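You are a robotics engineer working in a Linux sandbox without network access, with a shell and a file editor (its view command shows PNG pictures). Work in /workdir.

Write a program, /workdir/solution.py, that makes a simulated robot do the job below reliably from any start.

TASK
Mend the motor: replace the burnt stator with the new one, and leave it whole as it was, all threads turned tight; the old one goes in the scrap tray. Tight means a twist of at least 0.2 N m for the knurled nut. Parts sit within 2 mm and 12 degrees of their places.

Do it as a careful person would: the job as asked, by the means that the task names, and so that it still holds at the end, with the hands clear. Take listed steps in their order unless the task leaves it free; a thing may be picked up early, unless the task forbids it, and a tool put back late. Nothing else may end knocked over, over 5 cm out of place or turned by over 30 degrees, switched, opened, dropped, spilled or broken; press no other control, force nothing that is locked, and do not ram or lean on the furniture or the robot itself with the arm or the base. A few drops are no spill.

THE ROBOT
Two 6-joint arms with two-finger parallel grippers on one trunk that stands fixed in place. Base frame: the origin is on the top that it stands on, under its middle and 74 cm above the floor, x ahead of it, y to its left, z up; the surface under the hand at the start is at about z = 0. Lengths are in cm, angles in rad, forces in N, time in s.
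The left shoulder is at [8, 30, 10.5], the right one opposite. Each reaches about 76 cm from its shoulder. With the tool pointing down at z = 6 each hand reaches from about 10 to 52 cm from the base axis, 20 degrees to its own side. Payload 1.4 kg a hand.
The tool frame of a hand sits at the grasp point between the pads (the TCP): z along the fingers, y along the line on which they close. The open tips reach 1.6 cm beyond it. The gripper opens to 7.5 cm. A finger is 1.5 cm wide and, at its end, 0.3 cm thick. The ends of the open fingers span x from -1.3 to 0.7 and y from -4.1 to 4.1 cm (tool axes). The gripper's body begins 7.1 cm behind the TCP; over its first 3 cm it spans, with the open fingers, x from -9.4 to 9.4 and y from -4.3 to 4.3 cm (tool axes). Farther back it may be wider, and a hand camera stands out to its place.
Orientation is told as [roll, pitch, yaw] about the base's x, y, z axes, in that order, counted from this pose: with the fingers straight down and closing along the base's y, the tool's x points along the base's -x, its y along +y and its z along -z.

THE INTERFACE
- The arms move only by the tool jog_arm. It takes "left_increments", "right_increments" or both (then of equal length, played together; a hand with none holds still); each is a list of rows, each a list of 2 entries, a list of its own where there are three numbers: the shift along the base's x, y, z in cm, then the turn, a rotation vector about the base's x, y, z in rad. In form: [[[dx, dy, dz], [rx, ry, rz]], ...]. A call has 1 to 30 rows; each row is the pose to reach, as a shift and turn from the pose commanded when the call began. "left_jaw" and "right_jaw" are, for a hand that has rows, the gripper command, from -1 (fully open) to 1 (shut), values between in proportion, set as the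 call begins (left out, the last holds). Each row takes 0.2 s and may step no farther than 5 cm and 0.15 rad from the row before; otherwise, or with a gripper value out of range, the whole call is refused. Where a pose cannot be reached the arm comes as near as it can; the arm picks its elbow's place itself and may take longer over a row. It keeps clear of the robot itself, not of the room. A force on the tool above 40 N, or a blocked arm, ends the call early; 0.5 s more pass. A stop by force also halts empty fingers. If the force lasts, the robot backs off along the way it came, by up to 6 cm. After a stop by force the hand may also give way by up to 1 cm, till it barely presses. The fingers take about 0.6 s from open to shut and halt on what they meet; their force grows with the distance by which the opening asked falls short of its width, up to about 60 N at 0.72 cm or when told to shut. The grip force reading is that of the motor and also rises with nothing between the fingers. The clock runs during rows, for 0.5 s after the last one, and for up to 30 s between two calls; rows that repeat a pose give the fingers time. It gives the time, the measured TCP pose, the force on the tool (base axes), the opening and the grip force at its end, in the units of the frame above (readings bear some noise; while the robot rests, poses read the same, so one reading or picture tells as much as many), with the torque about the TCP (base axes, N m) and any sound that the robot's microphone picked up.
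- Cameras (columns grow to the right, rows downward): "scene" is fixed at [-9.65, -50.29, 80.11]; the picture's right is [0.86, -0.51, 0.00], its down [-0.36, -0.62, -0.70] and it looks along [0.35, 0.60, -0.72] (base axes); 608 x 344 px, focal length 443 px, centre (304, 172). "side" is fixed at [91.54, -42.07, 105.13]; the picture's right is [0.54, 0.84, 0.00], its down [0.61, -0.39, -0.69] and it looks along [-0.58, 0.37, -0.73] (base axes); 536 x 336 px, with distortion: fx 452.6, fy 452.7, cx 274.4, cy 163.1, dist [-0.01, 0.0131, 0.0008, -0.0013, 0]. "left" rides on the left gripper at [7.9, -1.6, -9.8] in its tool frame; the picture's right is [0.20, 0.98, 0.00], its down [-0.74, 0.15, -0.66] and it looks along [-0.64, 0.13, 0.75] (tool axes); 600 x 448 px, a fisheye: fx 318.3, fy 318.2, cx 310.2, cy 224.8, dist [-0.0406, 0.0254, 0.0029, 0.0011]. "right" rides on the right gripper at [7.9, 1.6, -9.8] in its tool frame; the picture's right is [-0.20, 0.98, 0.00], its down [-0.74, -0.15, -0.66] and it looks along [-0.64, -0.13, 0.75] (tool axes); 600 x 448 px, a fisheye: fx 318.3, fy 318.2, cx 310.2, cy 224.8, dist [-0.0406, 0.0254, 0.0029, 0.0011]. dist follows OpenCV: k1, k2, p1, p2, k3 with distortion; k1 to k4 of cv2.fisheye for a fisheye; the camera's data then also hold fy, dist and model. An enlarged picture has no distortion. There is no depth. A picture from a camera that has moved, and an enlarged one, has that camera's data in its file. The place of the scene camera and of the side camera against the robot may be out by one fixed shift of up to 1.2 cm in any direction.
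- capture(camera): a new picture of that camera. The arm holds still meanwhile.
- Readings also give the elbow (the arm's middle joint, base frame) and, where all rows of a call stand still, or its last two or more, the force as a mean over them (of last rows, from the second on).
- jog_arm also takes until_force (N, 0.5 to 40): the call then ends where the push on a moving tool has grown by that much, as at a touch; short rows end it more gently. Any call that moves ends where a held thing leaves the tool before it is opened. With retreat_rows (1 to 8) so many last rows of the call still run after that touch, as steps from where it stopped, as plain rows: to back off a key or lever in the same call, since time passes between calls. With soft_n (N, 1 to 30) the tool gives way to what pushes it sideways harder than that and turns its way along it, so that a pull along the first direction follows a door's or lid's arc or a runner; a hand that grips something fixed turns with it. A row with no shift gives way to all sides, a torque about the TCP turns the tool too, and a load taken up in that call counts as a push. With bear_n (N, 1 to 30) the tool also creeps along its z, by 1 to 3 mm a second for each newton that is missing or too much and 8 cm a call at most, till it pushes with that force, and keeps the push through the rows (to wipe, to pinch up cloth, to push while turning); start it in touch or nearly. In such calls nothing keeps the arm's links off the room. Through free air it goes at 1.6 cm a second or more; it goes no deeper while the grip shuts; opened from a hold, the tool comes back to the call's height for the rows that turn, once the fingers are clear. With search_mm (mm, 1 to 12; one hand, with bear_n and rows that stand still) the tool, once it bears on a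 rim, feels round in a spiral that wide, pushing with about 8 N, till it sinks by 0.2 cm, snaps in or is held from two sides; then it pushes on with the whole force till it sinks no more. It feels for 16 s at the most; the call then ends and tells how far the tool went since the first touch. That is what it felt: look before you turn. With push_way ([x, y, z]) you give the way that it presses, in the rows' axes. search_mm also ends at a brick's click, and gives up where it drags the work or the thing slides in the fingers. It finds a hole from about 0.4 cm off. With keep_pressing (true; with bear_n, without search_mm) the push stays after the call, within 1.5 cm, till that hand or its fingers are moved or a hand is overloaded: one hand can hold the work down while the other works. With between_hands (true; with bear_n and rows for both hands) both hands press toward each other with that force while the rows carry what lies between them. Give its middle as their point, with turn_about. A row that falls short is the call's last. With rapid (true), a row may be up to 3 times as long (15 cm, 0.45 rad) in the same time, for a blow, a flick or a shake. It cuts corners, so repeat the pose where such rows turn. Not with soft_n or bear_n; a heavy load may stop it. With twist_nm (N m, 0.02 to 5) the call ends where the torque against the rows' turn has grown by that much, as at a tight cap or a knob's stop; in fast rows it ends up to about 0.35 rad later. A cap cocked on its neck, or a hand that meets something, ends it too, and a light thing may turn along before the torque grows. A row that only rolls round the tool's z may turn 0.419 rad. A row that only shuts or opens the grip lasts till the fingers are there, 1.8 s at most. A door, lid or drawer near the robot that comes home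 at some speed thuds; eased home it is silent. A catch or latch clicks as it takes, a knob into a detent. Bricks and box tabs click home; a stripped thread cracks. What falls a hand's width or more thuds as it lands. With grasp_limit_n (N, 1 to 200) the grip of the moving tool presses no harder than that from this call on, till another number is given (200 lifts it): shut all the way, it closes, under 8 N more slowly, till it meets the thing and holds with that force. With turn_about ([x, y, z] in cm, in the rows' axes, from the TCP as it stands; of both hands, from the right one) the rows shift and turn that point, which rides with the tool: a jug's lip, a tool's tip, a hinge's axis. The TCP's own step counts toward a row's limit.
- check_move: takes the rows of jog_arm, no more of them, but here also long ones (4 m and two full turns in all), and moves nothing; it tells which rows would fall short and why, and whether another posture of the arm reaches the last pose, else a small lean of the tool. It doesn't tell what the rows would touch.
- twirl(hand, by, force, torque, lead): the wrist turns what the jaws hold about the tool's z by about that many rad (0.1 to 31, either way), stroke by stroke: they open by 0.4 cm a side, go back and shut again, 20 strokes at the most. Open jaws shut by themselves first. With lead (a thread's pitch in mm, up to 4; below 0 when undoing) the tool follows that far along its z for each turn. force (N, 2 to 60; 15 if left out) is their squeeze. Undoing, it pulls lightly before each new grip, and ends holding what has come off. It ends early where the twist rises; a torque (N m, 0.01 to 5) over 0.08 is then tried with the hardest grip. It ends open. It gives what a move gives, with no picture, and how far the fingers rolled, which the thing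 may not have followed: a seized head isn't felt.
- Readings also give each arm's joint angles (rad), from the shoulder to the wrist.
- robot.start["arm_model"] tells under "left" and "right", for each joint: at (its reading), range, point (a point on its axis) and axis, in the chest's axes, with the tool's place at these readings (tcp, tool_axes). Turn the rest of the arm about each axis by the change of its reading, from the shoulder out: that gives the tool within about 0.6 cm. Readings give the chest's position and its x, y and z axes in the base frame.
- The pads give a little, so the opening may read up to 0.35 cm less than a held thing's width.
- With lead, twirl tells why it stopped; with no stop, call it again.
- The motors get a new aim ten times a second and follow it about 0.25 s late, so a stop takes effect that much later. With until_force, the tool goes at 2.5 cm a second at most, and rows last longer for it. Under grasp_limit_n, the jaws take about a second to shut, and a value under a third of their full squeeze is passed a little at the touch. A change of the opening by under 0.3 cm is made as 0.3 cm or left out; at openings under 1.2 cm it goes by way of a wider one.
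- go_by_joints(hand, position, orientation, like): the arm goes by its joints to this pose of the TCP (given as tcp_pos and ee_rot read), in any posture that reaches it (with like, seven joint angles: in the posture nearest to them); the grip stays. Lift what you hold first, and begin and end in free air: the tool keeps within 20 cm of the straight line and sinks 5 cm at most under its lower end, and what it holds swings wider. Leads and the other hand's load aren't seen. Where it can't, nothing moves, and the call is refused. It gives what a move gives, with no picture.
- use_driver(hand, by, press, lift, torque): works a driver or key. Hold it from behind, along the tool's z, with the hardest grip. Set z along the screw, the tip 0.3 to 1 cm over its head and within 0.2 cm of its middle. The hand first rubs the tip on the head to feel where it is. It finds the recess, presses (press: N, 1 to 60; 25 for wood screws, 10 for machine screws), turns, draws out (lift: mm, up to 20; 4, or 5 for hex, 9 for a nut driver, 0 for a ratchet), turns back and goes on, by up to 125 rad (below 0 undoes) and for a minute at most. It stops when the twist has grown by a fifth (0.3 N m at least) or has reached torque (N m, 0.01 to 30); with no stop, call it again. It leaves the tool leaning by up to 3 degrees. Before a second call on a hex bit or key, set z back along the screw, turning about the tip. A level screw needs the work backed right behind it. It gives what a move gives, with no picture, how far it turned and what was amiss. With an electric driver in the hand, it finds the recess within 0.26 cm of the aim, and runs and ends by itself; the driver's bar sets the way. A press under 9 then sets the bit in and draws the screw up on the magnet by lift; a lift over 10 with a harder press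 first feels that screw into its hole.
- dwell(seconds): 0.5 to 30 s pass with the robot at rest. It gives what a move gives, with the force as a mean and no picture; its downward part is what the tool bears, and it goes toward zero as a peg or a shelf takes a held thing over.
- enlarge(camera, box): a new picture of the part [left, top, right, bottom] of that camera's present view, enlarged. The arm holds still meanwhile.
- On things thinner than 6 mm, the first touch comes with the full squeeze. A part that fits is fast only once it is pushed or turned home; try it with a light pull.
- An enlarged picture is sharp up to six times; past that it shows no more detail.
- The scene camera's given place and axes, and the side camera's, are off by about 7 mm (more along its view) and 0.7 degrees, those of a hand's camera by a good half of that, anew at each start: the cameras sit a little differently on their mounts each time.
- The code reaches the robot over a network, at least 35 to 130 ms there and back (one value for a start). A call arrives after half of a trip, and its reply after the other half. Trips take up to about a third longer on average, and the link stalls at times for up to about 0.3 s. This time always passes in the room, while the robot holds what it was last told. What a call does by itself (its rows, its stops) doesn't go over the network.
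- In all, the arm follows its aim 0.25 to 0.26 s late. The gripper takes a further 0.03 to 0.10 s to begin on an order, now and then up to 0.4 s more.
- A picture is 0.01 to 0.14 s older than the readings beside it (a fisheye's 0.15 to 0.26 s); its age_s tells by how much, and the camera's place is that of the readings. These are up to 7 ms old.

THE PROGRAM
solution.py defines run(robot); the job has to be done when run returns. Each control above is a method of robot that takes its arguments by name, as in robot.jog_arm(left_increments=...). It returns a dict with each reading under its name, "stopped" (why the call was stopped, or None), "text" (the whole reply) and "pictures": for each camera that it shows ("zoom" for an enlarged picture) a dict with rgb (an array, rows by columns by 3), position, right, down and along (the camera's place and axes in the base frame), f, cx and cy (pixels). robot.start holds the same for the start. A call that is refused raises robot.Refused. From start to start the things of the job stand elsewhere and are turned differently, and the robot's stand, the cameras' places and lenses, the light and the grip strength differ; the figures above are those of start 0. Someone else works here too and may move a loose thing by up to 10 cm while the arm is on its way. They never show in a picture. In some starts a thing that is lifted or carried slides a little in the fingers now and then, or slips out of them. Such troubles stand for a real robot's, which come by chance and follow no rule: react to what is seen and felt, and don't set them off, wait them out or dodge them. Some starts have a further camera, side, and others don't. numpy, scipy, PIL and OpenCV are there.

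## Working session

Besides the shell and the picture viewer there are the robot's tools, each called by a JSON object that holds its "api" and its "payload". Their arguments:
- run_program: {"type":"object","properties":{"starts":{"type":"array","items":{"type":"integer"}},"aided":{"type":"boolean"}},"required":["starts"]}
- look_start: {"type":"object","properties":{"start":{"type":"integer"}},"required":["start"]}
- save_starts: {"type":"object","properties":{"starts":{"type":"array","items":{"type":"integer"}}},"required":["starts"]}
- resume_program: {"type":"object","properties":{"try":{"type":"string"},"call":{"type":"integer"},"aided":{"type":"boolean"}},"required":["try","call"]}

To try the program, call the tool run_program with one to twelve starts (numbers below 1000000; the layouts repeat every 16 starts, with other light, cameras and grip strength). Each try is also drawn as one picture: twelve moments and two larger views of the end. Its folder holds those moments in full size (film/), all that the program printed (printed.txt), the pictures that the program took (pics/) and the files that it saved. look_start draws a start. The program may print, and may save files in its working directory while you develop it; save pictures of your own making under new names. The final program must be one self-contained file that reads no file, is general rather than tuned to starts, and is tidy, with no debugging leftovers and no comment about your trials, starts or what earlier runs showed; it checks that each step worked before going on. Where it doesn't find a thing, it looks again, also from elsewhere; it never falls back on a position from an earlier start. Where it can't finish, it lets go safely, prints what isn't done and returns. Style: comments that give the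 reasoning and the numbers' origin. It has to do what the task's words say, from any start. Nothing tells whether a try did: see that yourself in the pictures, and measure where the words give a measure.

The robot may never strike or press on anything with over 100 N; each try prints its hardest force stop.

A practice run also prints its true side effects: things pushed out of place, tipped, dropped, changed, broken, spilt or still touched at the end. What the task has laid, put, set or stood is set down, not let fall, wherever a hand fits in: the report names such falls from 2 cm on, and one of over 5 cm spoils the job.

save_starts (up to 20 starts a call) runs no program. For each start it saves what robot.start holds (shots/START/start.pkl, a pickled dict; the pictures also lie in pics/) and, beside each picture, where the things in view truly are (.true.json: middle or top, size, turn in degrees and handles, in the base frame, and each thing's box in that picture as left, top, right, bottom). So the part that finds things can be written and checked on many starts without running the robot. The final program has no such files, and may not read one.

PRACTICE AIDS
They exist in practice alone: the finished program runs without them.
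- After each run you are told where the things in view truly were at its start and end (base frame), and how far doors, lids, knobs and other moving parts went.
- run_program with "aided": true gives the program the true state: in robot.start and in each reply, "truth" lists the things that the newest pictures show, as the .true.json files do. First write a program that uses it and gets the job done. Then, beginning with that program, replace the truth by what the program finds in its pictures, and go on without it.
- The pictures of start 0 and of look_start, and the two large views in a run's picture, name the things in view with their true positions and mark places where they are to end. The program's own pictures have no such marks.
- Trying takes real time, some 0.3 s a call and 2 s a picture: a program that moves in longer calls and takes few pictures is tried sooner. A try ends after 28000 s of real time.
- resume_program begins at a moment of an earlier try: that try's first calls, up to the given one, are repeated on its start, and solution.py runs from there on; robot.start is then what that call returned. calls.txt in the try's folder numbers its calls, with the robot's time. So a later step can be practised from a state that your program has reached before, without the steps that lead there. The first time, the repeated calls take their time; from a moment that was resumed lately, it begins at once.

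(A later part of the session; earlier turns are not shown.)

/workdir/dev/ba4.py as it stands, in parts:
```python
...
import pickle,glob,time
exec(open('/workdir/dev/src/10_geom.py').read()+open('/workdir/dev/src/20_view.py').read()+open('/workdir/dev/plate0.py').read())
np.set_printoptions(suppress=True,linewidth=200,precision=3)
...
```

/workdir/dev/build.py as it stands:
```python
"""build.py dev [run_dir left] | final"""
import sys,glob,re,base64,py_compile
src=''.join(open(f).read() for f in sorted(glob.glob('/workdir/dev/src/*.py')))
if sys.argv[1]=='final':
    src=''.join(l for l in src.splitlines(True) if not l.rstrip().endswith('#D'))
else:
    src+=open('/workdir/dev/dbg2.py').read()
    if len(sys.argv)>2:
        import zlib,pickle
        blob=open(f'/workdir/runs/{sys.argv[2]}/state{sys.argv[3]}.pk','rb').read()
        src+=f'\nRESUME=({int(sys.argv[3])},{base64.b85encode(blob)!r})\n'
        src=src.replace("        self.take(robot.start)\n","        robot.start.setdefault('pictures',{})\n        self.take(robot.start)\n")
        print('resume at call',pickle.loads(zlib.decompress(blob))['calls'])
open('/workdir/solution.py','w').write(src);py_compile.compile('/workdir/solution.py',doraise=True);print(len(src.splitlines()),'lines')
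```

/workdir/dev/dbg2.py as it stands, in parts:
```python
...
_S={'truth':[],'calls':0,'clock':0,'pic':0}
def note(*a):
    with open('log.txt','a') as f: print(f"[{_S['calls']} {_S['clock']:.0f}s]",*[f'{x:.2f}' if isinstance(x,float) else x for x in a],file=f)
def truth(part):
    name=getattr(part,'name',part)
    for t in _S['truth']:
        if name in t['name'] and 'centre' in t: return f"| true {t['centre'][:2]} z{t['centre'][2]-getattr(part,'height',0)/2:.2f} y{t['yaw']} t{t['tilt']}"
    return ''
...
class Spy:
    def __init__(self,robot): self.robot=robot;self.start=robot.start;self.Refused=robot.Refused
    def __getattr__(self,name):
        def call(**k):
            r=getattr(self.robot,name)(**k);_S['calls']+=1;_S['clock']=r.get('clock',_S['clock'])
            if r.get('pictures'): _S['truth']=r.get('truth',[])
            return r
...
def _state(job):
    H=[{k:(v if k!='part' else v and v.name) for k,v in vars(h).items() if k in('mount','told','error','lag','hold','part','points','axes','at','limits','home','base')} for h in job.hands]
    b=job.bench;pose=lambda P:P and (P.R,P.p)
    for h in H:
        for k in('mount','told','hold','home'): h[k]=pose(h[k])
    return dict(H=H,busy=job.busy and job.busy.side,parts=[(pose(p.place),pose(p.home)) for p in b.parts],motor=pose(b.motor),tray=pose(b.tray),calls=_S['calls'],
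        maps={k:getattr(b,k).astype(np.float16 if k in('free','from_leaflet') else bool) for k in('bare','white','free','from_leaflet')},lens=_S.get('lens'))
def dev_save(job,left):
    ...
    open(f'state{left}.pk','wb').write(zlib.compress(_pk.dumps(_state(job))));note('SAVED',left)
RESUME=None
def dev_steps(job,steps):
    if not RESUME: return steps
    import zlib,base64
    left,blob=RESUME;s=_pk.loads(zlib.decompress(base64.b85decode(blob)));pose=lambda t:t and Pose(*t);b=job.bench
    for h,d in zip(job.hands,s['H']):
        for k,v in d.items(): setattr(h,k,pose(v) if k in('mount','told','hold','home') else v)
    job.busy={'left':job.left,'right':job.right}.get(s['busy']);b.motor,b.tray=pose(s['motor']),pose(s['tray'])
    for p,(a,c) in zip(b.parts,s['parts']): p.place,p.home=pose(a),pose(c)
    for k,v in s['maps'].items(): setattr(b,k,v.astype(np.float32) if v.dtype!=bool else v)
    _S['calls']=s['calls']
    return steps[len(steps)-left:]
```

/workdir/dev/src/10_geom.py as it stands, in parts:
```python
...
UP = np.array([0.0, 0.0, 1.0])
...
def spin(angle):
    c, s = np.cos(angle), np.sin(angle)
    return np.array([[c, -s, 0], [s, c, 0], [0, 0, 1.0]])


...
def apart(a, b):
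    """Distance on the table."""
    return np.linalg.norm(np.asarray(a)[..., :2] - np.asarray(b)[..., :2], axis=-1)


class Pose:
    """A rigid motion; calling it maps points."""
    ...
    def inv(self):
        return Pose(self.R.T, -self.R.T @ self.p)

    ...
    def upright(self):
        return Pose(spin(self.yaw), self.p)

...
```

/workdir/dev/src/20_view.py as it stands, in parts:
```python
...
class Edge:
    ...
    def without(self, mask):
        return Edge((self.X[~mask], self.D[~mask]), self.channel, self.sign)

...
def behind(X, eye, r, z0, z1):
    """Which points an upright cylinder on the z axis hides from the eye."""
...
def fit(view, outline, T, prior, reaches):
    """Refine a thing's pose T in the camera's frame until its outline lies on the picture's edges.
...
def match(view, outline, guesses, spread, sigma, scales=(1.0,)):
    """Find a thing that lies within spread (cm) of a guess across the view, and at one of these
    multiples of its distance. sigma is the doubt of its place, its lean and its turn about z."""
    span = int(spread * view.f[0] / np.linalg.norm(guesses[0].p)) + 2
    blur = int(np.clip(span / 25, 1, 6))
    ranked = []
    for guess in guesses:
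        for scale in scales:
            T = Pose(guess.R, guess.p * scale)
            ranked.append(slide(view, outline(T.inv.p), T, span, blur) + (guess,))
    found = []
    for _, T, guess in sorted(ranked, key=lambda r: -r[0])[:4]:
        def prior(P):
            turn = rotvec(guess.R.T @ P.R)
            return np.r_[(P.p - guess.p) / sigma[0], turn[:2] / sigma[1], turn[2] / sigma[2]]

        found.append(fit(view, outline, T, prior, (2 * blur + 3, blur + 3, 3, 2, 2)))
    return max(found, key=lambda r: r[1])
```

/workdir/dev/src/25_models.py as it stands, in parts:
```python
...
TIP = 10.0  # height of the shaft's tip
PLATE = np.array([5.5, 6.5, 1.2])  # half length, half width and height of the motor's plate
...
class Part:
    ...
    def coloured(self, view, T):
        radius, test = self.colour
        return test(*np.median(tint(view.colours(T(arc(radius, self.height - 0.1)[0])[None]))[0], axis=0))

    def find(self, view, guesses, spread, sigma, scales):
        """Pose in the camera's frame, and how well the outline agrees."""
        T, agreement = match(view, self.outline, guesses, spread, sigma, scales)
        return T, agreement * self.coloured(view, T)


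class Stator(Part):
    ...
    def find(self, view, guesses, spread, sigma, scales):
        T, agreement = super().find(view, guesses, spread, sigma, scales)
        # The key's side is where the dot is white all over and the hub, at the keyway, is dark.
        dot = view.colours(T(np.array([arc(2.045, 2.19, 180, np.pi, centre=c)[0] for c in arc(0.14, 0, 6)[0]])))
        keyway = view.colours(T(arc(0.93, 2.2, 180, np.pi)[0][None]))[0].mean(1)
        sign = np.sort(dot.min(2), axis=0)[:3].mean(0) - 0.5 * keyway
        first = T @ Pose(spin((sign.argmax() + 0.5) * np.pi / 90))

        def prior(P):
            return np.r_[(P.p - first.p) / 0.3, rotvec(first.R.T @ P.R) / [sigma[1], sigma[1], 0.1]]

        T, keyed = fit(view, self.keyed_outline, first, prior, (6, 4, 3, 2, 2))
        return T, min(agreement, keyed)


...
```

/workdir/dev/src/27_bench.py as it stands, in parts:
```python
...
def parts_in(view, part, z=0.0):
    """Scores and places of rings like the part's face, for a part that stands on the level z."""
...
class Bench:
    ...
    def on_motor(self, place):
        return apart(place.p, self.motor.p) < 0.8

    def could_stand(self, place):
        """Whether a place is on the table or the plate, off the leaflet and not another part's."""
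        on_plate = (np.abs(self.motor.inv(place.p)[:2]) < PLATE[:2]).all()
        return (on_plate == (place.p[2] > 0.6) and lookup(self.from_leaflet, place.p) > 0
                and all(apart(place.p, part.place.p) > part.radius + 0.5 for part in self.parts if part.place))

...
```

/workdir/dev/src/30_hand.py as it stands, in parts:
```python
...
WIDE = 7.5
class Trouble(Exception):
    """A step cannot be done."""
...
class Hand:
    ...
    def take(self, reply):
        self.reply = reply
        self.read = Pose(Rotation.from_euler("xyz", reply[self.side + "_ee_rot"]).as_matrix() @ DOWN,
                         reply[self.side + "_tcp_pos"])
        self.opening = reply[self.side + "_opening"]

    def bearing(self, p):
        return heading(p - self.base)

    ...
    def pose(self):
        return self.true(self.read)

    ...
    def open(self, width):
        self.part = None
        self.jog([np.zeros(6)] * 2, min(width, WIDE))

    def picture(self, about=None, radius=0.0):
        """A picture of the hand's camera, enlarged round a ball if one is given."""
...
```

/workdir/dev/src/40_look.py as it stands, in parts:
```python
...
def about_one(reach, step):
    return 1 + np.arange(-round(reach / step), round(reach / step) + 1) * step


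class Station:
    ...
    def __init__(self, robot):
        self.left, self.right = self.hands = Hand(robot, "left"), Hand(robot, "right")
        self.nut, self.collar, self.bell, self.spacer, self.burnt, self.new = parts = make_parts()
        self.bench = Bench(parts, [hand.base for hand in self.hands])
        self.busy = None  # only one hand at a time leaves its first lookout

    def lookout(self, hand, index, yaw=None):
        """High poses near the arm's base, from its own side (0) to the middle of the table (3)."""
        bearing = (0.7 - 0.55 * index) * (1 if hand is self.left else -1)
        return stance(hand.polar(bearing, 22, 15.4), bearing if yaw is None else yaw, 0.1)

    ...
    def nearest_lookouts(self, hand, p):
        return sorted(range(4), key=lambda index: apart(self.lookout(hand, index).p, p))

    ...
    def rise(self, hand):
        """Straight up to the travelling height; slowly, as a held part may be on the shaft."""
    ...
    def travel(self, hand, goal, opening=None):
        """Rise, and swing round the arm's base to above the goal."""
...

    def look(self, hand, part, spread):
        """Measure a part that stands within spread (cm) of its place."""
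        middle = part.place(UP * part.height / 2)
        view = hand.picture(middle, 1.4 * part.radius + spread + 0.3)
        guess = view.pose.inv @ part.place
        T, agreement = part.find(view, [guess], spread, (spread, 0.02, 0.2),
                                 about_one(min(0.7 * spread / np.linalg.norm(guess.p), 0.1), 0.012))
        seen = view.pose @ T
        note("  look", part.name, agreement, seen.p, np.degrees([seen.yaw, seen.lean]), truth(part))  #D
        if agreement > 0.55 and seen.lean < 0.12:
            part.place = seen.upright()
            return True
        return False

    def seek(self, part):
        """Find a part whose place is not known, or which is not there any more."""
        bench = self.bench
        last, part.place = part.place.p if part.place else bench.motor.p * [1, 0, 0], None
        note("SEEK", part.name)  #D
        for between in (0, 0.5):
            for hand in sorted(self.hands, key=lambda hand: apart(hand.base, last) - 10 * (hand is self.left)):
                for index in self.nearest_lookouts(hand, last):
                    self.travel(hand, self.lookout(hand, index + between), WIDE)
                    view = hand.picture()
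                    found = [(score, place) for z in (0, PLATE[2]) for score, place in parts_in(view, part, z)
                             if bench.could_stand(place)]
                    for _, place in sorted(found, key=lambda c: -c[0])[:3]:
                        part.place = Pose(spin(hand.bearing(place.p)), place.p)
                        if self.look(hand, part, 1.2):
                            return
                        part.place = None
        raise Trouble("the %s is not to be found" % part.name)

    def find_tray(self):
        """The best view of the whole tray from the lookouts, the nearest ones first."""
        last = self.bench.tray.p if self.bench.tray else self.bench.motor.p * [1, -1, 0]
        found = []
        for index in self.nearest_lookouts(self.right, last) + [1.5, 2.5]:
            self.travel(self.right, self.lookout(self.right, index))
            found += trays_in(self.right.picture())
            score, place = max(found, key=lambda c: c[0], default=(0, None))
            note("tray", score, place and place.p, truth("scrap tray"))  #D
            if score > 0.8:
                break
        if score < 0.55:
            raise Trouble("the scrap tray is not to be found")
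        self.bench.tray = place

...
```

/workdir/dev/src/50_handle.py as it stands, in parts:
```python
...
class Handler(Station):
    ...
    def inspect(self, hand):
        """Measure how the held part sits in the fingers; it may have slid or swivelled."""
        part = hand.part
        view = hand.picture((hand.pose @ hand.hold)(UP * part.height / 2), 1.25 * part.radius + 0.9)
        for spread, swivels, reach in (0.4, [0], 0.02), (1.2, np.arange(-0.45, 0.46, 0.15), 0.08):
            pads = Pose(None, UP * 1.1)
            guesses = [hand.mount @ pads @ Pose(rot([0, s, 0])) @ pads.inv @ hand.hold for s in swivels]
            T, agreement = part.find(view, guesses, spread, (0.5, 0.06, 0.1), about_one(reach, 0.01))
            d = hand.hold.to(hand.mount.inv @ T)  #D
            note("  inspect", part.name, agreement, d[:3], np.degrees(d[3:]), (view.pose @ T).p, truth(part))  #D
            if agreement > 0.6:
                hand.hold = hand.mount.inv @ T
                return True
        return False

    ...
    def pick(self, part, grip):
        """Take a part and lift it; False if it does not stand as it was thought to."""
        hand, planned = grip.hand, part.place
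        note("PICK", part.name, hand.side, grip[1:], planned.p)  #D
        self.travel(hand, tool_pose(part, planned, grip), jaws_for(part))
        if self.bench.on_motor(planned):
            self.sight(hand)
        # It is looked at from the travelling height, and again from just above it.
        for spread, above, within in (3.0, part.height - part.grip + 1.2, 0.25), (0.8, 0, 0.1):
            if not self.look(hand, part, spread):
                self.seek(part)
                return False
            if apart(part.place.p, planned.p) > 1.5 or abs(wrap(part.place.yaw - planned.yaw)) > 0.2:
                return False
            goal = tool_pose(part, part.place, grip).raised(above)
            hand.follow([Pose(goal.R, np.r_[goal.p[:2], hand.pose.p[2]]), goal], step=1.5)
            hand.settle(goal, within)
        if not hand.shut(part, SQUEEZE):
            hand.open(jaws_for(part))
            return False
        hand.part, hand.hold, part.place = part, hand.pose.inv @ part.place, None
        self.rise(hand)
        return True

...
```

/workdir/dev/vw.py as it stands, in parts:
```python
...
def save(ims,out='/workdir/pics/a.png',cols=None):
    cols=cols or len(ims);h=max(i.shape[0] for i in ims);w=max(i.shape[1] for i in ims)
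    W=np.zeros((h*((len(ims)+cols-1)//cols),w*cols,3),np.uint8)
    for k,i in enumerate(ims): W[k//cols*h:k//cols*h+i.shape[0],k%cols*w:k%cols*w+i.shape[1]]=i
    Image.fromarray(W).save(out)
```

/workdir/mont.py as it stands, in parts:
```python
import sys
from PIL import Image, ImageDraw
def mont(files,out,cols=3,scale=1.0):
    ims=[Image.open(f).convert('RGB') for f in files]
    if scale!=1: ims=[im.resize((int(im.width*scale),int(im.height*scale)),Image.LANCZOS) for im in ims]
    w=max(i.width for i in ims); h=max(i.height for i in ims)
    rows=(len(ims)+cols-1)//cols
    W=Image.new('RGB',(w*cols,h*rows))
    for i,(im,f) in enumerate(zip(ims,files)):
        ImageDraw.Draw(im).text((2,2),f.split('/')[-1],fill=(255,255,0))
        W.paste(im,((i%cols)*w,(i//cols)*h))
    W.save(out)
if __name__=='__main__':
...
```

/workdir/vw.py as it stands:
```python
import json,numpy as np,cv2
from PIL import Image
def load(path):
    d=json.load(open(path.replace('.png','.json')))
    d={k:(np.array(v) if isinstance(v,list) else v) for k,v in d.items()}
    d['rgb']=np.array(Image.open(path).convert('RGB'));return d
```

```bash
cd /workdir; grep -v "      jog" runs/011_start2/log.txt | cut -c1-190 | head -150
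```

```text
[0 0s] STEP find the things
[4 6s] mount left [ 0.42  0.01 -0.18] 1.00
[11 11s] motor? [34.6 18.4  0. ] 0.7301761 0.99
[11 11s] motor? [34.4 19.6  0. ] 0.7552629 0.95
[11 11s] motor? [35.  20.6  0. ] 0.8474727 0.98
[11 11s] motor [36.41 18.51  0.  ] 0.46 [ 0.5  -0.72 -0.11] [ 0.44 -3.6  -1.74]
[14 18s] mount right [-0.03  0.18  0.  ] 1.00
[23 24s]   sight 0.93 [ 0.49  0.67 -0.17] [ 0.85 -1.29  0.45]
[25 27s] tray 0.8991512 [ 36.6 -16.4   0. ] | true [35.7, -16.4] z1.10 y-79.0 t0
[25 27s] SEEK new stator
[29 33s]   look new stator 0.14 [39.6  -9.56 -0.04] [-22.72   0.14] | true [37.8, 5.7] z0.00 y-178.0 t0
[30 33s]   look new stator 0.19 [ 30.89 -11.02   0.2 ] [-138.62    0.31] | true [37.8, 5.7] z0.00 y-178.0 t0
[33 35s]   look new stator 0.25 [39.17 -9.83 -0.34] [-18.21   0.46] | true [37.8, 5.7] z0.00 y-178.0 t0
[36 37s]   look new stator 0.93 [38.23  5.22 -0.74] [92.96  1.76] | true [37.8, 5.7] z0.00 y-178.0 t0
[36 37s] SAVED 13
[36 37s] STEP unscrew the nut
[38 41s]   sight 0.98 [0.02 0.74 0.38] [-0.96 -0.43  0.5 ]
[39 41s]   look nut 0.97 [36.39 18.45  9.17] [176.5    0.26] | true [36.0, 18.0] z9.15 y-90.0 t0
[45 52s]   pull 0.01
[49 60s]   sight 0.98 [ 0.03 -0.02 -0.06] [-0.09 -0.07 -0.04]
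[50 60s]   look nut 0.75 [36.44 18.65  9.43] [-104.36    0.65] | true [36.0, 18.0] z9.25 y82.0 t0
[55 70s]   pull 0.07
[59 78s]   sight 0.98 [-0.04 -0.03  0.  ] [ 0.06 -0.01  0.04]
[60 78s]   look nut 0.93 [36.36 18.43  9.25] [-104.42    0.38] | true [36.0, 18.0] z9.35 y-108.0 t0
[67 90s]   pull 0.04
[71 97s]   sight 0.98 [0.05 0.07 0.02] [-0.08  0.15 -0.08]
[72 97s]   look nut 0.96 [36.39 18.49  9.35] [-102.99    0.27] | true [36.0, 18.0] z9.35 y64.0 t0
[77 107s]   pull 0.04
[81 115s]   sight 0.98 [ 0.07 -0.11 -0.02] [-0.12 -0.14  0.06]
[82 115s]   look nut 0.93 [36.48 18.43  9.41] [-104.21    0.41] | true [36.0, 18.0] z9.45 y-124.0 t0
[89 126s]   pull 0.08
[93 134s]   sight 0.98 [-0.09  0.09  0.01] [0.13 0.18 0.04]
[94 134s]   look nut 0.94 [36.41 18.49  9.46] [-103.33    0.31] | true [36.0, 18.0] z9.45 y48.0 t0
[99 144s]   pull 0.01
[103 151s]   sight 0.98 [-0.01 -0.03  0.  ] [ 0.   -0.12 -0.11]
[104 151s]   look nut 0.95 [36.39 18.43  9.51] [-104.38    0.43] | true [36.0, 18.0] z9.55 y-142.0 t0
[109 161s]   pull 0.04
[113 169s]   sight 0.98 [ 0.1  -0.04 -0.01] [-0.09 -0.12  0.06]
[114 169s]   look nut 0.97 [36.51 18.44  9.6 ] [-109.85    0.33] | true [36.0, 18.0] z9.65 y31.0 t0
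[119 179s]   pull 0.05
[123 187s]   sight 0.98 [-0.07  0.02 -0.04] [ 0.04  0.1  -0.03]
[124 187s]   look nut 0.96 [36.43 18.41  9.61] [-104.45    0.39] | true [36.0, 18.0] z9.65 y-157.0 t0
[129 197s]   pull 0.06
[133 204s]   sight 0.98 [-0.06  0.04  0.05] [0.   0.1  0.22]
[134 204s]   look nut 0.95 [36.38 18.47  9.7 ] [-101.75    0.14] | true [36.0, 18.0] z9.75 y14.0 t0
[140 215s]   pull 0.03
[144 223s]   sight 0.98 [-0.   -0.04 -0.03] [-0.02 -0.09 -0.21]
[145 223s]   look nut 0.97 [36.37 18.44  9.75] [-103.12    0.36] | true [36.0, 18.0] z9.75 y-175.0 t0
[150 233s]   pull 0.06
[154 240s]   sight 0.98 [-0.01  0.02  0.03] [ 0.05 -0.05 -0.04]
[155 240s]   look nut 0.96 [36.38 18.46  9.83] [-103.11    0.31] | true [36.0, 18.0] z9.85 y-3.0 t0
[161 251s]   pull 0.07
[165 259s]   sight 0.98 [-0.01 -0.01 -0.01] [ 0.13 -0.    0.09]
[166 259s]   look nut 0.96 [36.35 18.42  9.87] [-103.93    0.38] | true [36.0, 18.0] z9.85 y169.0 t0
[173 270s]   pull 0.58
[174 271s] SET nut left [34. 32.  0.]
[177 275s]   inspect nut 0.93 [-0.16 -0.15  0.01] [-0.51 -0.39  0.06] [34.4  31.89 11.93] | true [34.0, 32.0] z11.95 y-85.0 t1
[185 283s]   down -0.05 0.53
[189 286s]   look nut 0.92 [34.05 32.03 -0.01] [0.   0.46] | true [33.7, 32.1] z0.05 y-86.0 t0
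[189 286s] SAVED 12
[189 286s] STEP take off the collar
[189 286s] PICK collar left (5, 0.17) [36.41 18.51  8.3 ]
[193 292s]   sight 0.90 [-0.03  0.1   0.18] [-0.01  0.09 -0.35]
[194 292s]   look collar 0.78 [36.42 18.48  8.41] [-179.51    0.19] | true [36.0, 18.0] z8.35 y-90.0 t0
[197 294s]   look collar 0.74 [36.38 18.4   8.53] [178.91   0.43] | true [36.0, 18.0] z8.35 y-90.0 t0
[205 302s]   inspect collar 0.91 [ 0.03 -0.05  0.02] [ 0.02 -0.66  0.  ] [36.44 18.44 12.19] | true [36.0, 18.0] z11.95 y-90.0 t0
[205 302s] SET collar left [24. 16.  0.]
[208 304s]   inspect collar 0.87 [-0.   -0.    0.01] [ 0.05  0.07 -0.01] [24.32 15.95 11.95] | true [23.7, 15.1] z11.65 y-118.0 t1
[215 312s]   down 0.31 0.45
[219 315s]   look collar 0.95 [23.92 15.77  0.37] [149.89   0.55] | true [23.4, 15.1] z0.05 y-119.0 t0
[219 315s] SAVED 11
[219 315s] STEP take off the bell
[219 315s] PICK bell left (5, 0.17) [36.41 18.51  4.  ]
[223 320s]   sight 0.98 [ 0.01 -0.04 -0.12] [ 0.24  0.14 -0.27]
[224 320s]   look bell 0.86 [36.43 18.48  4.1 ] [-179.63    0.32] | true [36.0, 18.0] z4.05 y-90.0 t0
[227 322s]   look bell 0.93 [36.45 18.54  4.07] [-179.64    0.33] | true [36.0, 18.0] z4.05 y-90.0 t0
[236 333s]   inspect bell 0.95 [ 0.02 -0.15 -0.03] [-0.04 -0.31  0.01] [36.43 18.47 10.86] | true [36.1, 18.1] z10.75 y-90.0 t1
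[236 333s] SET bell left [30. 40.  0.]
[240 336s]   inspect bell 0.96 [-0. -0.  0.] [ 0.02  0.01 -0.  ] [29.7  39.86 11.02] | true [29.3, 40.5] z10.85 y-30.0 t1
[248 344s]   down 0.17 0.62
[252 348s]   look bell 0.97 [30.15 39.94  0.24] [-120.98    0.96] | true [29.7, 40.3] z0.05 y-30.0 t0
[252 348s] SAVED 10
[252 348s] STEP take off the spacer
[252 348s] PICK spacer left (5, 0.17) [36.41 18.51  6.5 ]
[256 353s]   sight 1.00 [ 0.03  0.11 -0.06] [0.19 0.04 0.34]
[257 353s]   look spacer 0.38 [35.2  18.92  8.41] [-179.36    0.5 ] | true [36.0, 18.0] z6.50 y-90.0 t0
[257 353s] SEEK spacer
[261 356s]   look spacer 0.33 [42.19 17.06 -0.38] [-19.14   0.25] | true [36.0, 18.0] z6.50 y-90.0 t0
[264 358s]   look spacer 0.32 [42.18 13.77  0.2 ] [-23.84   0.22] | true [36.0, 18.0] z6.50 y-90.0 t0
[265 358s]   look spacer 0.39 [41.3  14.63  0.37] [-23.54   0.19] | true [36.0, 18.0] z6.50 y-90.0 t0
[266 358s]   look spacer 0.07 [25.21 37.63  0.32] [22.88  0.03] | true [36.0, 18.0] z6.50 y-90.0 t0
[269 361s]   look spacer 0.08 [24.56  6.54  0.63] [-51.42   0.05] | true [36.0, 18.0] z6.50 y-90.0 t0
[270 361s]   look spacer 0.27 [ 13.8  -14.23   0.19] [-79.7    0.15] | true [36.0, 18.0] z6.50 y-90.0 t0
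[271 361s]   look spacer 0.17 [20.6  24.05  0.44] [-21.66   0.05] | true [36.0, 18.0] z6.50 y-90.0 t0
[277 370s]   look spacer 0.53 [44.88 27.44  0.63] [55.61  0.38] | true [36.0, 18.0] z6.50 y-90.0 t0
[278 370s]   look spacer 0.46 [41.78 29.72 -0.59] [58.89  0.34] | true [36.0, 18.0] z6.50 y-90.0 t0
[279 370s]   look spacer 0.26 [16.15 13.62  0.02] [77.63  0.32] | true [36.0, 18.0] z6.50 y-90.0 t0
[284 374s]   look spacer 0.12 [ 47.84 -42.52  -0.1 ] [-17.29   0.17] | true [36.0, 18.0] z6.50 y-90.0 t0
[287 376s]   look spacer 0.17 [ 26.97 -44.97  -0.01] [-35.43   0.35] | true [36.0, 18.0] z6.50 y-90.0 t0
[288 376s]   look spacer 0.04 [ 27.7  -47.15   0.18] [-38.8    0.08] | true [36.0, 18.0] z6.50 y-90.0 t0
[292 380s]   look spacer 0.21 [ 33.62 -31.44  -0.08] [-61.87   0.46] | true [36.0, 18.0] z6.50 y-90.0 t0
[293 380s]   look spacer 0.27 [ 13.62 -14.13   0.1 ] [-80.     0.18] | true [36.0, 18.0] z6.50 y-90.0 t0
[294 380s]   look spacer 0.29 [ 25.71 -42.21   0.07] [-74.67   0.13] | true [36.0, 18.0] z6.50 y-90.0 t0
[297 383s]   look spacer 0.00 [25.4 32.4  0. ] [7.09 0.  ] | true [36.0, 18.0] z6.50 y-90.0 t0
[298 383s]   look spacer 0.18 [20.25 51.67 -0.21] [56.97  0.04] | true [36.0, 18.0] z6.50 y-90.0 t0
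[301 386s]   look spacer 0.32 [47.81 17.46  0.22] [-17.     0.09] | true [36.0, 18.0] z6.50 y-90.0 t0
[302 386s]   look spacer 0.00 [21.2  5.8  0. ] [-57.89   0.  ] | true [36.0, 18.0] z6.50 y-90.0 t0
[305 390s]   look spacer 0.39 [42.73 12.24 -0.13] [-23.67   0.35] | true [36.0, 18.0] z6.50 y-90.0 t0
[306 390s]   look spacer 0.40 [41.14 13.74  0.77] [-24.93   0.2 ] | true [36.0, 18.0] z6.50 y-90.0 t0
[310 395s]   look spacer 0.51 [45.29 27.12  0.9 ] [55.6   0.56] | true [36.0, 18.0] z6.50 y-90.0 t0
[311 395s]   look spacer 0.50 [42.59 29.8  -0.58] [58.68  0.12] | true [36.0, 18.0] z6.50 y-90.0 t0
[312 395s]   look spacer 0.17 [ 13.51 -15.68  -0.26] [63.18  0.54] | true [36.0, 18.0] z6.50 y-90.0 t0
[318 400s]   look spacer 0.28 [63.7   9.95  0.03] [35.35  0.16] | true [36.0, 18.0] z6.50 y-90.0 t0
[321 402s]   look spacer 0.15 [ 27.86 -44.24   0.9 ] [-33.16   0.21] | true [36.0, 18.0] z6.50 y-90.0 t0
```

```bash
cd /workdir; ls runs/011_start2 runs/011_start2/pics | head -30; ls runs/011_start2/pics | wc -l; sed -n 250,260p runs/011_start2/calls.txt | cut -c1-200; grep -v "      jog" runs/011_start5/log.txt | cut -c1-190 | grep -n -A8 "take off the collar"; grep -v "      jog" runs/011_start9/log.txt | cut -c1-190 | grep -A8 "take off the spacer"
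```

```text
runs/011_start2:
calls.txt
film
film.png
log.txt
pics
printed.txt
solution.py
state10.pk
state11.pk
state12.pk
state13.pk

runs/011_start2/pics:
000_left.json
000_left.png
000_right.json
000_right.png
000_scene.json
000_scene.png
000_side.json
000_side.png
005_zoom.json
005_zoom.png
006_left.json
006_left.png
008_left.json
008_left.png
010_left.json
010_left.png
222
250 346.4 s jog_arm
251 348.2 s jog_arm
252 348.3 s enlarge
253 350.0 s jog_arm
254 352.4 s jog_arm
255 353.2 s jog_arm
256 353.3 s capture
257 353.4 s enlarge
258 355.0 s jog_arm
259 355.8 s jog_arm
260 355.9 s capture
65:[194 285s] STEP take off the collar
66-[194 285s] PICK collar left (5, 0.17) [35.98 17.68  8.3 ]
67-[198 290s]   sight 0.86 [-0.12  0.15  0.02] [ 0.64  0.22 -0.46]
68-[199 290s]   look collar 0.27 [34.44 18.3  11.15] [-179.94    0.09] | true [36.0, 18.0] z8.35 y-90.0 t0
69-[199 290s] SEEK collar
70-[203 293s]   look collar 0.34 [63.   45.88  0.11] [15.17  0.35] | true [36.0, 18.0] z8.35 y-90.0 t0
71-[206 295s]   look collar 0.26 [62.42 43.35  0.23] [12.78  0.23] | true [36.0, 18.0] z8.35 y-90.0 t0
72-[214 305s]   look collar 0.14 [ 43.29 -15.37   0.84] [20.39  0.61] | true [36.0, 18.0] z8.35 y-90.0 t0
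73-[217 307s]   look collar 0.23 [34.38 -4.72 -0.33] [42.08  0.18] | true [36.0, 18.0] z8.35 y-90.0 t0
[250 342s] STEP take off the spacer
[250 342s] PICK spacer left (5, 0.17) [31.2  13.19  6.5 ]
[253 347s]   sight 0.96 [ 0.    0.18 -0.01] [0.01 0.01 0.02]
[254 347s]   look spacer 0.29 [29.57 13.96  9.08] [179.93   0.38] | true [31.0, 13.0] z6.50 y-90.0 t0
[254 347s] SEEK spacer
[257 349s]   look spacer 0.41 [ 62.28 -46.02  -0.26] [-52.89   0.2 ] | true [31.0, 13.0] z6.50 y-90.0 t0
[260 351s]   look spacer 0.25 [25.4  -8.   -0.04] [-61.96   0.28] | true [31.0, 13.0] z6.50 y-90.0 t0
[261 351s]   look spacer 0.30 [ 63.58 -48.71  -0.36] [-53.32   0.28] | true [31.0, 13.0] z6.50 y-90.0 t0
[262 351s]   look spacer 0.45 [ 11.49 -49.52  -0.38] [-86.04   0.14] | true [31.0, 13.0] z6.50 y-90.0 t0
```

```bash
cd /workdir; python3 mont.py pics/a.png 3 0.75 runs/011_start2/pics/257_zoom.png runs/011_start5/pics/199_zoom.png runs/011_start9/pics/254_zoom.png runs/011_start2/pics/194_zoom.png runs/011_start2/pics/197_zoom.png runs/011_start2/pics/036_zoom.png; cat runs/011_start2/pics/257_zoom.json; cat dev/lib.py dev/vw.py
```

```text
{"position": [27.52, 21.26, 22.76], "right": [0.2808, 0.9595, -0.0239], "down": [0.6667, -0.1771, 0.724], "along": [0.6903, -0.2193, -0.6895], "f": 592.1, "cx": 291.9, "cy": 559.2, "age_s": 0.192}from vw import *
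import pickle,glob,time,re
exec(''.join(open(f).read() for f in sorted(glob.glob('/workdir/dev/src/[1-3]*.py'))))
np.set_printoptions(suppress=True,linewidth=200,precision=2)
def tool(r,s): return Pose(Rotation.from_euler('xyz',r[s+'_ee_rot']).as_matrix()@DOWN,r[s+'_tcp_pos'])
def tr(r,name):
    return next((t for t in r.get('truth',[]) if name in t['name']),None)
import json,numpy as np,cv2,sys
sys.path.insert(0,'/workdir/dev')
from PIL import Image
def load(path):
    d=json.load(open(path.replace('.png','.json')))
    d={k:(np.array(v) if isinstance(v,list) else v) for k,v in d.items()}
    d['rgb']=np.array(Image.open(path).convert('RGB'));return d
def draw(v,uvs,S=2,cols=None,gain=1.0):
    im=cv2.resize((255*(np.clip(v.rgb/255,0,1))**(1/gain)).astype(np.uint8),None,fx=S,fy=S,interpolation=cv2.INTER_CUBIC)
    cols=cols or [(255,255,0),(255,0,0),(0,255,255),(0,255,0)]
    for i,uv in enumerate(uvs):
        for u in uv:
            if np.abs(u).max()<5000: cv2.circle(im,tuple(int(x) for x in ((u+0.5)*S-0.5)*16),12,cols[i%len(cols)],-1,cv2.LINE_AA,4)
    return im
def save(ims,out='/workdir/pics/a.png',cols=None):
    cols=cols or len(ims);h=max(i.shape[0] for i in ims);w=max(i.shape[1] for i in ims)
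    W=np.zeros((h*((len(ims)+cols-1)//cols),w*cols,3),np.uint8)
    for k,i in enumerate(ims): W[k//cols*h:k//cols*h+i.shape[0],k%cols*w:k%cols*w+i.shape[1]]=i
    Image.fromarray(W).save(out)Traceback (most recent call last):
  File "/workdir/mont.py", line 14, in <module>
    mont(sys.argv[4:],sys.argv[1],int(sys.argv[2]),float(sys.argv[3]))
    ~~~~^^^^^^^^^^^^^^^^^^^^^^^^^^^^^^^^^^^^^^^^^^^^^^^^^^^^^^^^^^^^^^
  File "/workdir/mont.py", line 4, in mont
    ims=[Image.open(f).convert('RGB') for f in files]
         ~~~~~~~~~~^^^
    fp = builtins.open(filename, "rb")
FileNotFoundError: [Errno 2] No such file or directory: 'runs/011_start5/pics/199_zoom.png'
```

```bash
cd /workdir; ls runs/011_start5/pics | grep -E "^(19|20)"; ls runs/011_start9/pics | grep -E "^25"; sed -n 196,201p runs/011_start5/calls.txt; ls runs/011_start2/pics | grep -E "^(19|03)"
```

```text
199_left.json
199_left.png
200_zoom.json
200_zoom.png
254_left.json
254_left.png
255_zoom.json
255_zoom.png
257_zoom.json
257_zoom.png
196 289.4 s jog_arm
197 290.2 s jog_arm
198 290.2 s capture
199 290.4 s enlarge
200 291.9 s jog_arm
201 292.7 s jog_arm
033_left.json
033_left.png
034_zoom.json
034_zoom.png
035_zoom.json
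035_zoom.png
038_left.json
038_left.png
039_zoom.json
039_zoom.png
194_left.json
194_left.png
195_zoom.json
195_zoom.png
```

```bash
cd /workdir; ls runs/011_start2/pics | grep -E "^25.*png"; python3 mont.py pics/a.png 3 0.7 runs/011_start2/pics/257_zoom.png runs/011_start5/pics/200_zoom.png runs/011_start9/pics/255_zoom.png runs/011_start2/pics/195_zoom.png runs/011_start2/pics/035_zoom.png runs/011_start2/pics/034_zoom.png
```

```text
251_zoom.png
256_left.png
257_zoom.png
```

View /workdir/pics/a.png

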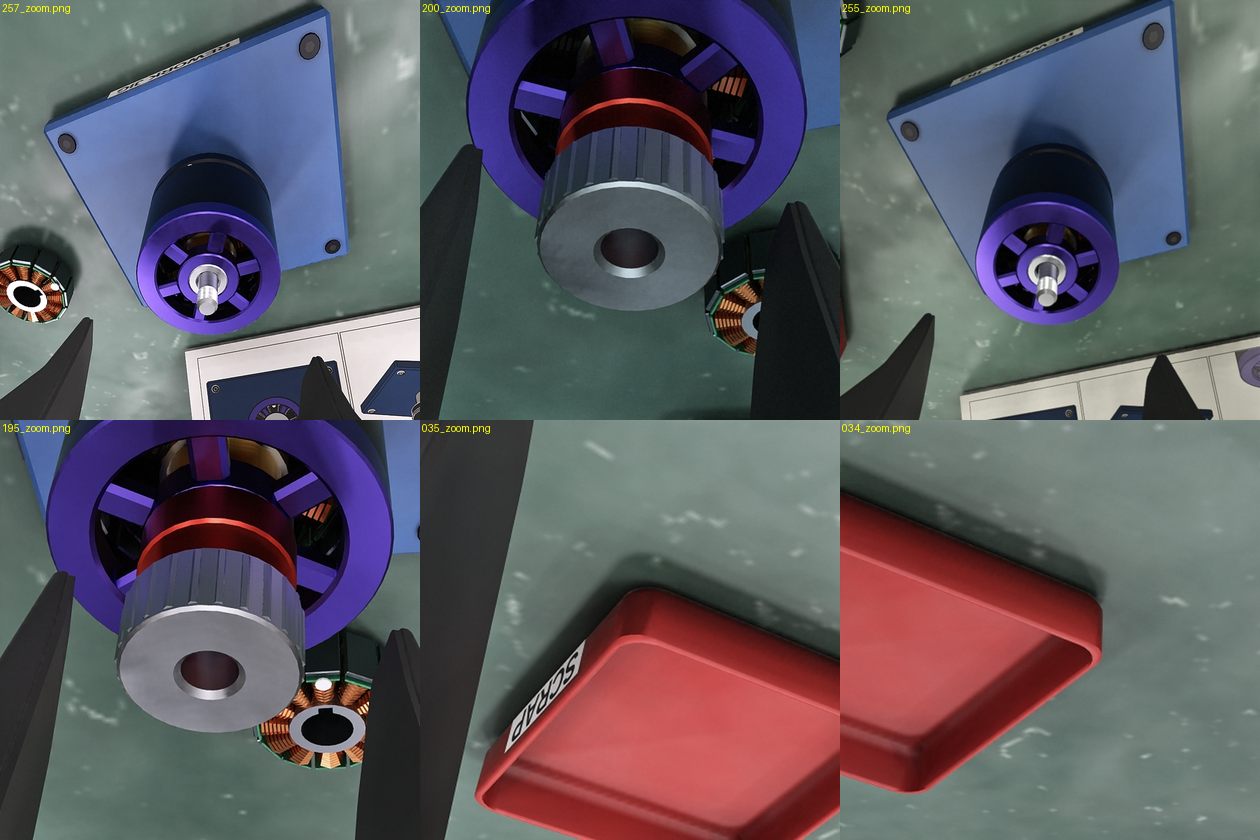

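```bash
cd /workdir; cat >> dev/vw.py <<'EOF'

import glob,os
def picpath(run,call):
    run=run if '/' in run else '/workdir/runs/'+run
    calls=[int(l.split()[0]) for l in open(run+'/calls.txt') if l.split() and l.split()[-1] in('capture','enlarge')]
    pics=sorted((p for p in glob.glob(run+'/pics/*.png') if not os.path.basename(p).startswith('000')),key=lambda p:int(os.path.basename(p).split('_')[0]))
    if len(calls)!=len(pics): calls=calls[len(calls)-len(pics):]
    return pics[calls.index(call)]
EOF
cat > dev/pv.py <<'EOF'
"""pv.py cols scale run:call ..."""
import sys;sys.path.insert(0,'/workdir/dev');sys.path.insert(1,'/workdir')
from vw import *
cols,scale=int(sys.argv[1]),float(sys.argv[2]);ims=[]
for a in sys.argv[3:]:
    r,cs=a.split(':')
    for c in cs.split(','):
        im=np.array(Image.open(picpath(r,int(c))).convert('RGB'));im=cv2.resize(im,None,fx=scale,fy=scale,interpolation=cv2.INTER_AREA)
        cv2.putText(im,r+':'+c,(3,12),0,0.4,(255,255,0));ims.append(im)
save(ims,cols=cols)
EOF
grep -c -E "capture|enlarge" runs/011_start2/calls.txt; ls runs/011_start2/pics/*.png | wc -l; python3 dev/pv.py 3 0.7 011_start2:257,194,197,36 011_start5:199 011_start9:254
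```

```text
107
111
```

View /workdir/pics/a.png

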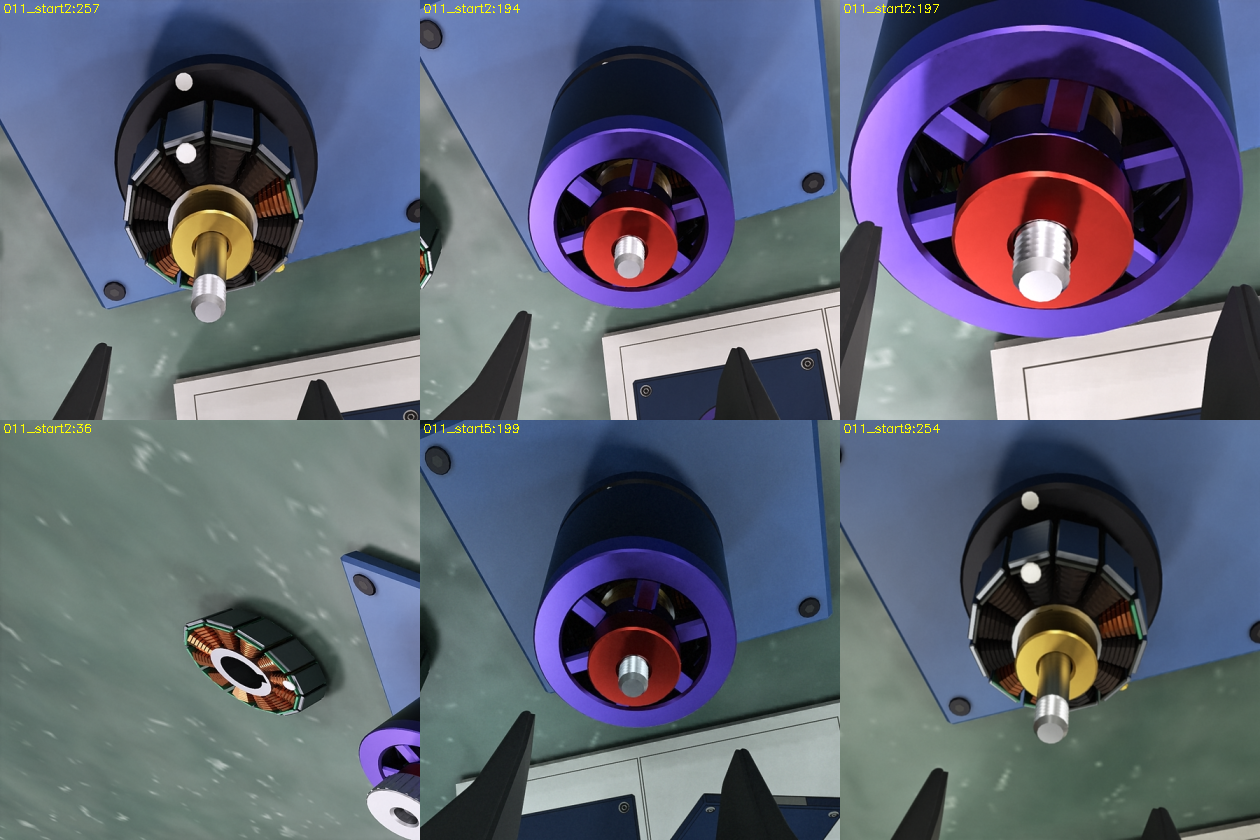

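```bash
cd /workdir; python3 - <<'EOF'
import re
def sub(f,a,b,n=1):
    s=open(f).read();assert s.count(a)>=1,(f,a);open(f,'w').write(s.replace(a,b) if n==0 else s.replace(a,b,n))
f='dev/src/20_view.py'
sub(f,'''multiples of its distance. sigma is the doubt of its place, its lean and its turn about z."""''','''multiples of its distance. sigma is the doubt of its place (along its own axes), its lean and
    its turn about z."""''')
sub(f,"return np.r_[(P.p - guess.p) / sigma[0], turn[:2] / sigma[1], turn[2] / sigma[2]]","return np.r_[guess.inv(P.p) / sigma[0], turn[:2] / sigma[1], turn[2] / sigma[2]]")
f='dev/src/25_models.py'
sub(f,'''    def find(self, view, guesses, spread, sigma, scales):
        """Pose in the camera's frame, and how well the outline agrees."""
        T, agreement = match(view, self.outline, guesses, spread, sigma, scales)
        return T, agreement * self.coloured(view, T)
''','''    def unhidden(self, outline, shaft):
        """An outline less what the shaft hides, whose tip is so far over the part's underside."""
        return lambda eye: [e.without(behind(e.X, eye, 0.43, self.height, shaft)) for e in outline(eye)]

    def find(self, view, guesses, spread, sigma, scales=(1.0,), shaft=0.0):
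        """Pose in the camera's frame, and how well the outline agrees."""
        outline = self.unhidden(self.outline, shaft) if shaft > self.height else self.outline
        T, agreement = match(view, outline, guesses, spread, sigma, scales)
        return T, agreement * self.coloured(view, T)
''')
sub(f,'''    def find(self, view, guesses, spread, sigma, scales):
        T, agreement = super().find(view, guesses, spread, sigma, scales)
''','''    def find(self, view, guesses, spread, sigma, scales=(1.0,), shaft=0.0):
        T, agreement = super().find(view, guesses, spread, sigma, scales, shaft)
''')
sub(f,'''        T, keyed = fit(view, self.keyed_outline, first, prior, (6, 4, 3, 2, 2))
''','''        outline = self.unhidden(self.keyed_outline, shaft) if shaft > self.height else self.keyed_outline
        T, keyed = fit(view, outline, first, prior, (6, 4, 3, 2, 2))
''')
sub(f,"return np.r_[(P.p - first.p) / 0.3, rotvec","return np.r_[first.inv(P.p) / np.minimum(sigma[0], 0.3), rotvec")
f='dev/src/40_look.py'
s=open(f).read()
a=s.index("    def look(self");b=s.index("    def seek(")
s=s[:a]+'''    def look(self, hand, part, spread):
        """Measure a part that stands within spread (cm) of its place; on the shaft, only its height is open."""
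        place = part.place
        view = hand.picture(place(UP * part.height / 2), 1.4 * part.radius + spread + 0.3)
        if self.bench.on_motor(place):
            heights = np.arange(max(part.seat, place.p[2] - spread), place.p[2] + spread, 0.25)
            guesses = [view.pose.inv @ Pose(place.R, self.bench.motor(UP * z)) for z in heights]
            T, agreement = part.find(view, guesses, 0.3, (np.array([0.07, 0.07, 0.5]), 0.02, 0.2),
                                     shaft=TIP - place.p[2])
        else:
            guess = view.pose.inv @ place
            T, agreement = part.find(view, [guess], spread, (spread, 0.02, 0.2),
                                     about_one((0.7 * spread + 0.4) / np.linalg.norm(guess.p), 0.012))
        seen = view.pose @ T
        note("  look", part.name, agreement, seen.p, np.degrees([seen.yaw, seen.lean]), truth(part))  #D
        if agreement > 0.6 and seen.lean < 0.12:
            part.place = seen.upright()
            return True
        return False

    def spot(self, hand, part):
        """Search the hand's present view for a part."""
        part.place, view = None, hand.picture()
        found = [(score, place) for z in (0, PLATE[2]) for score, place in parts_in(view, part, z)
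                 if self.bench.could_stand(place) and min(apart(place.p, h.base) for h in self.hands) < 58]
        for _, place in sorted(found, key=lambda c: -c[0])[:3]:
            part.place = Pose(spin(hand.bearing(place.p)), place.p)
            if self.look(hand, part, 1.2):
                return True
            part.place = None
        return False

'''+s[b:]
a=s.index("    def seek(");b=s.index("    def find_tray(")
s=s[:a]+'''    def seek(self, part):
        """Find a part whose place is not known, or which is not there any more."""
        last, part.place = part.place.p if part.place else self.bench.motor.p * [1, 0.5, 0], None
        note("SEEK", part.name)  #D
        self.rise(self.busy)
        if self.spot(self.busy, part):
            return
        for between in (0, 0.5):
            for hand in sorted(self.hands, key=lambda hand: apart(hand.base, last) - 10 * (hand is self.left)):
                for index in self.nearest_lookouts(hand, last):
                    self.travel(hand, self.lookout(hand, index + between), WIDE)
                    if self.spot(hand, part):
                        return
        raise Trouble("the %s is not to be found" % part.name)

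'''+s[b:]
open(f,'w').write(s)
f='dev/src/50_handle.py'
sub(f,"for spread, above, within in (3.0, part.height","for spread, above, within in (1.6, part.height")
sub(f,"T, agreement = part.find(view, guesses, spread, (0.5, 0.06, 0.1), about_one(reach, 0.01))","T, agreement = part.find(view, guesses, spread, (0.5, 0.06, 0.1), about_one(reach, 0.01), shaft)")
sub(f,'''        part = hand.part
        view = hand.picture((hand.pose @ hand.hold)(UP * part.height / 2), 1.25 * part.radius + 0.9)
''','''        part, place = hand.part, hand.pose @ hand.hold
        view = hand.picture(place(UP * part.height / 2), 1.25 * part.radius + 0.9)
        shaft = (TIP - place.p[2]) * self.bench.on_motor(place)
''')
f='dev/dbg2.py'
sub(f,"def __init__(self,robot): self.robot=robot;self.start=robot.start;self.Refused=robot.Refused",'''def __init__(self,robot):
        self.robot=robot;self.start=robot.start;self.Refused=robot.Refused
        if RESUME: self.start=_blob()['start']
        s=self.start;_S['start']={k:v for k,v in s.items() if k not in('pictures','truth','text')}
        _S['start']['pictures']={c:dict(s['pictures'][c],rgb=np.zeros_like(s['pictures'][c]['rgb'])) for c in('left','right')}''')
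sub(f,"lens=_S.get('lens'))","start=_S['start'])")
sub(f,'''    import zlib,base64
    left,blob=RESUME;s=_pk.loads(zlib.decompress(base64.b85decode(blob)));pose''','''    left=RESUME[0];s=_blob();pose''')
sub(f,"    _S['calls']=s['calls']\n","    _S['calls']=s['calls']\n    r=job.left.robot.dwell(seconds=0.5)\n    for h in job.hands: h.take(r)\n")
sub(f,"RESUME=None\n",'''RESUME=None
def _blob():
    import zlib,base64
    return _pk.loads(zlib.decompress(base64.b85decode(RESUME[1])))
def _record(cls):
    inner=cls.find
    def find(self,view,guesses,*a,**k):
        out=inner(self,view,guesses,*a,**k)
        if type(self) is cls:
            with open('finds.pk','ab') as f: _pk.dump(dict(call=_S['calls'],name=self.name,guesses=[(g.R,g.p) for g in guesses],a=a,k=k,T=(out[0].R,out[0].p),agreement=out[1],pose=(view.pose.R,view.pose.p),truth=truth(self)),f)
        return out
    cls.find=find
_record(Part);_record(Stator)
''')
sub('dev/build.py','''        src=src.replace("        self.take(robot.start)\\n","        robot.start.setdefault('pictures',{})\\n        self.take(robot.start)\\n")\n''','')
EOF
python3 dev/build.py dev
```

```text
1562 lines
```

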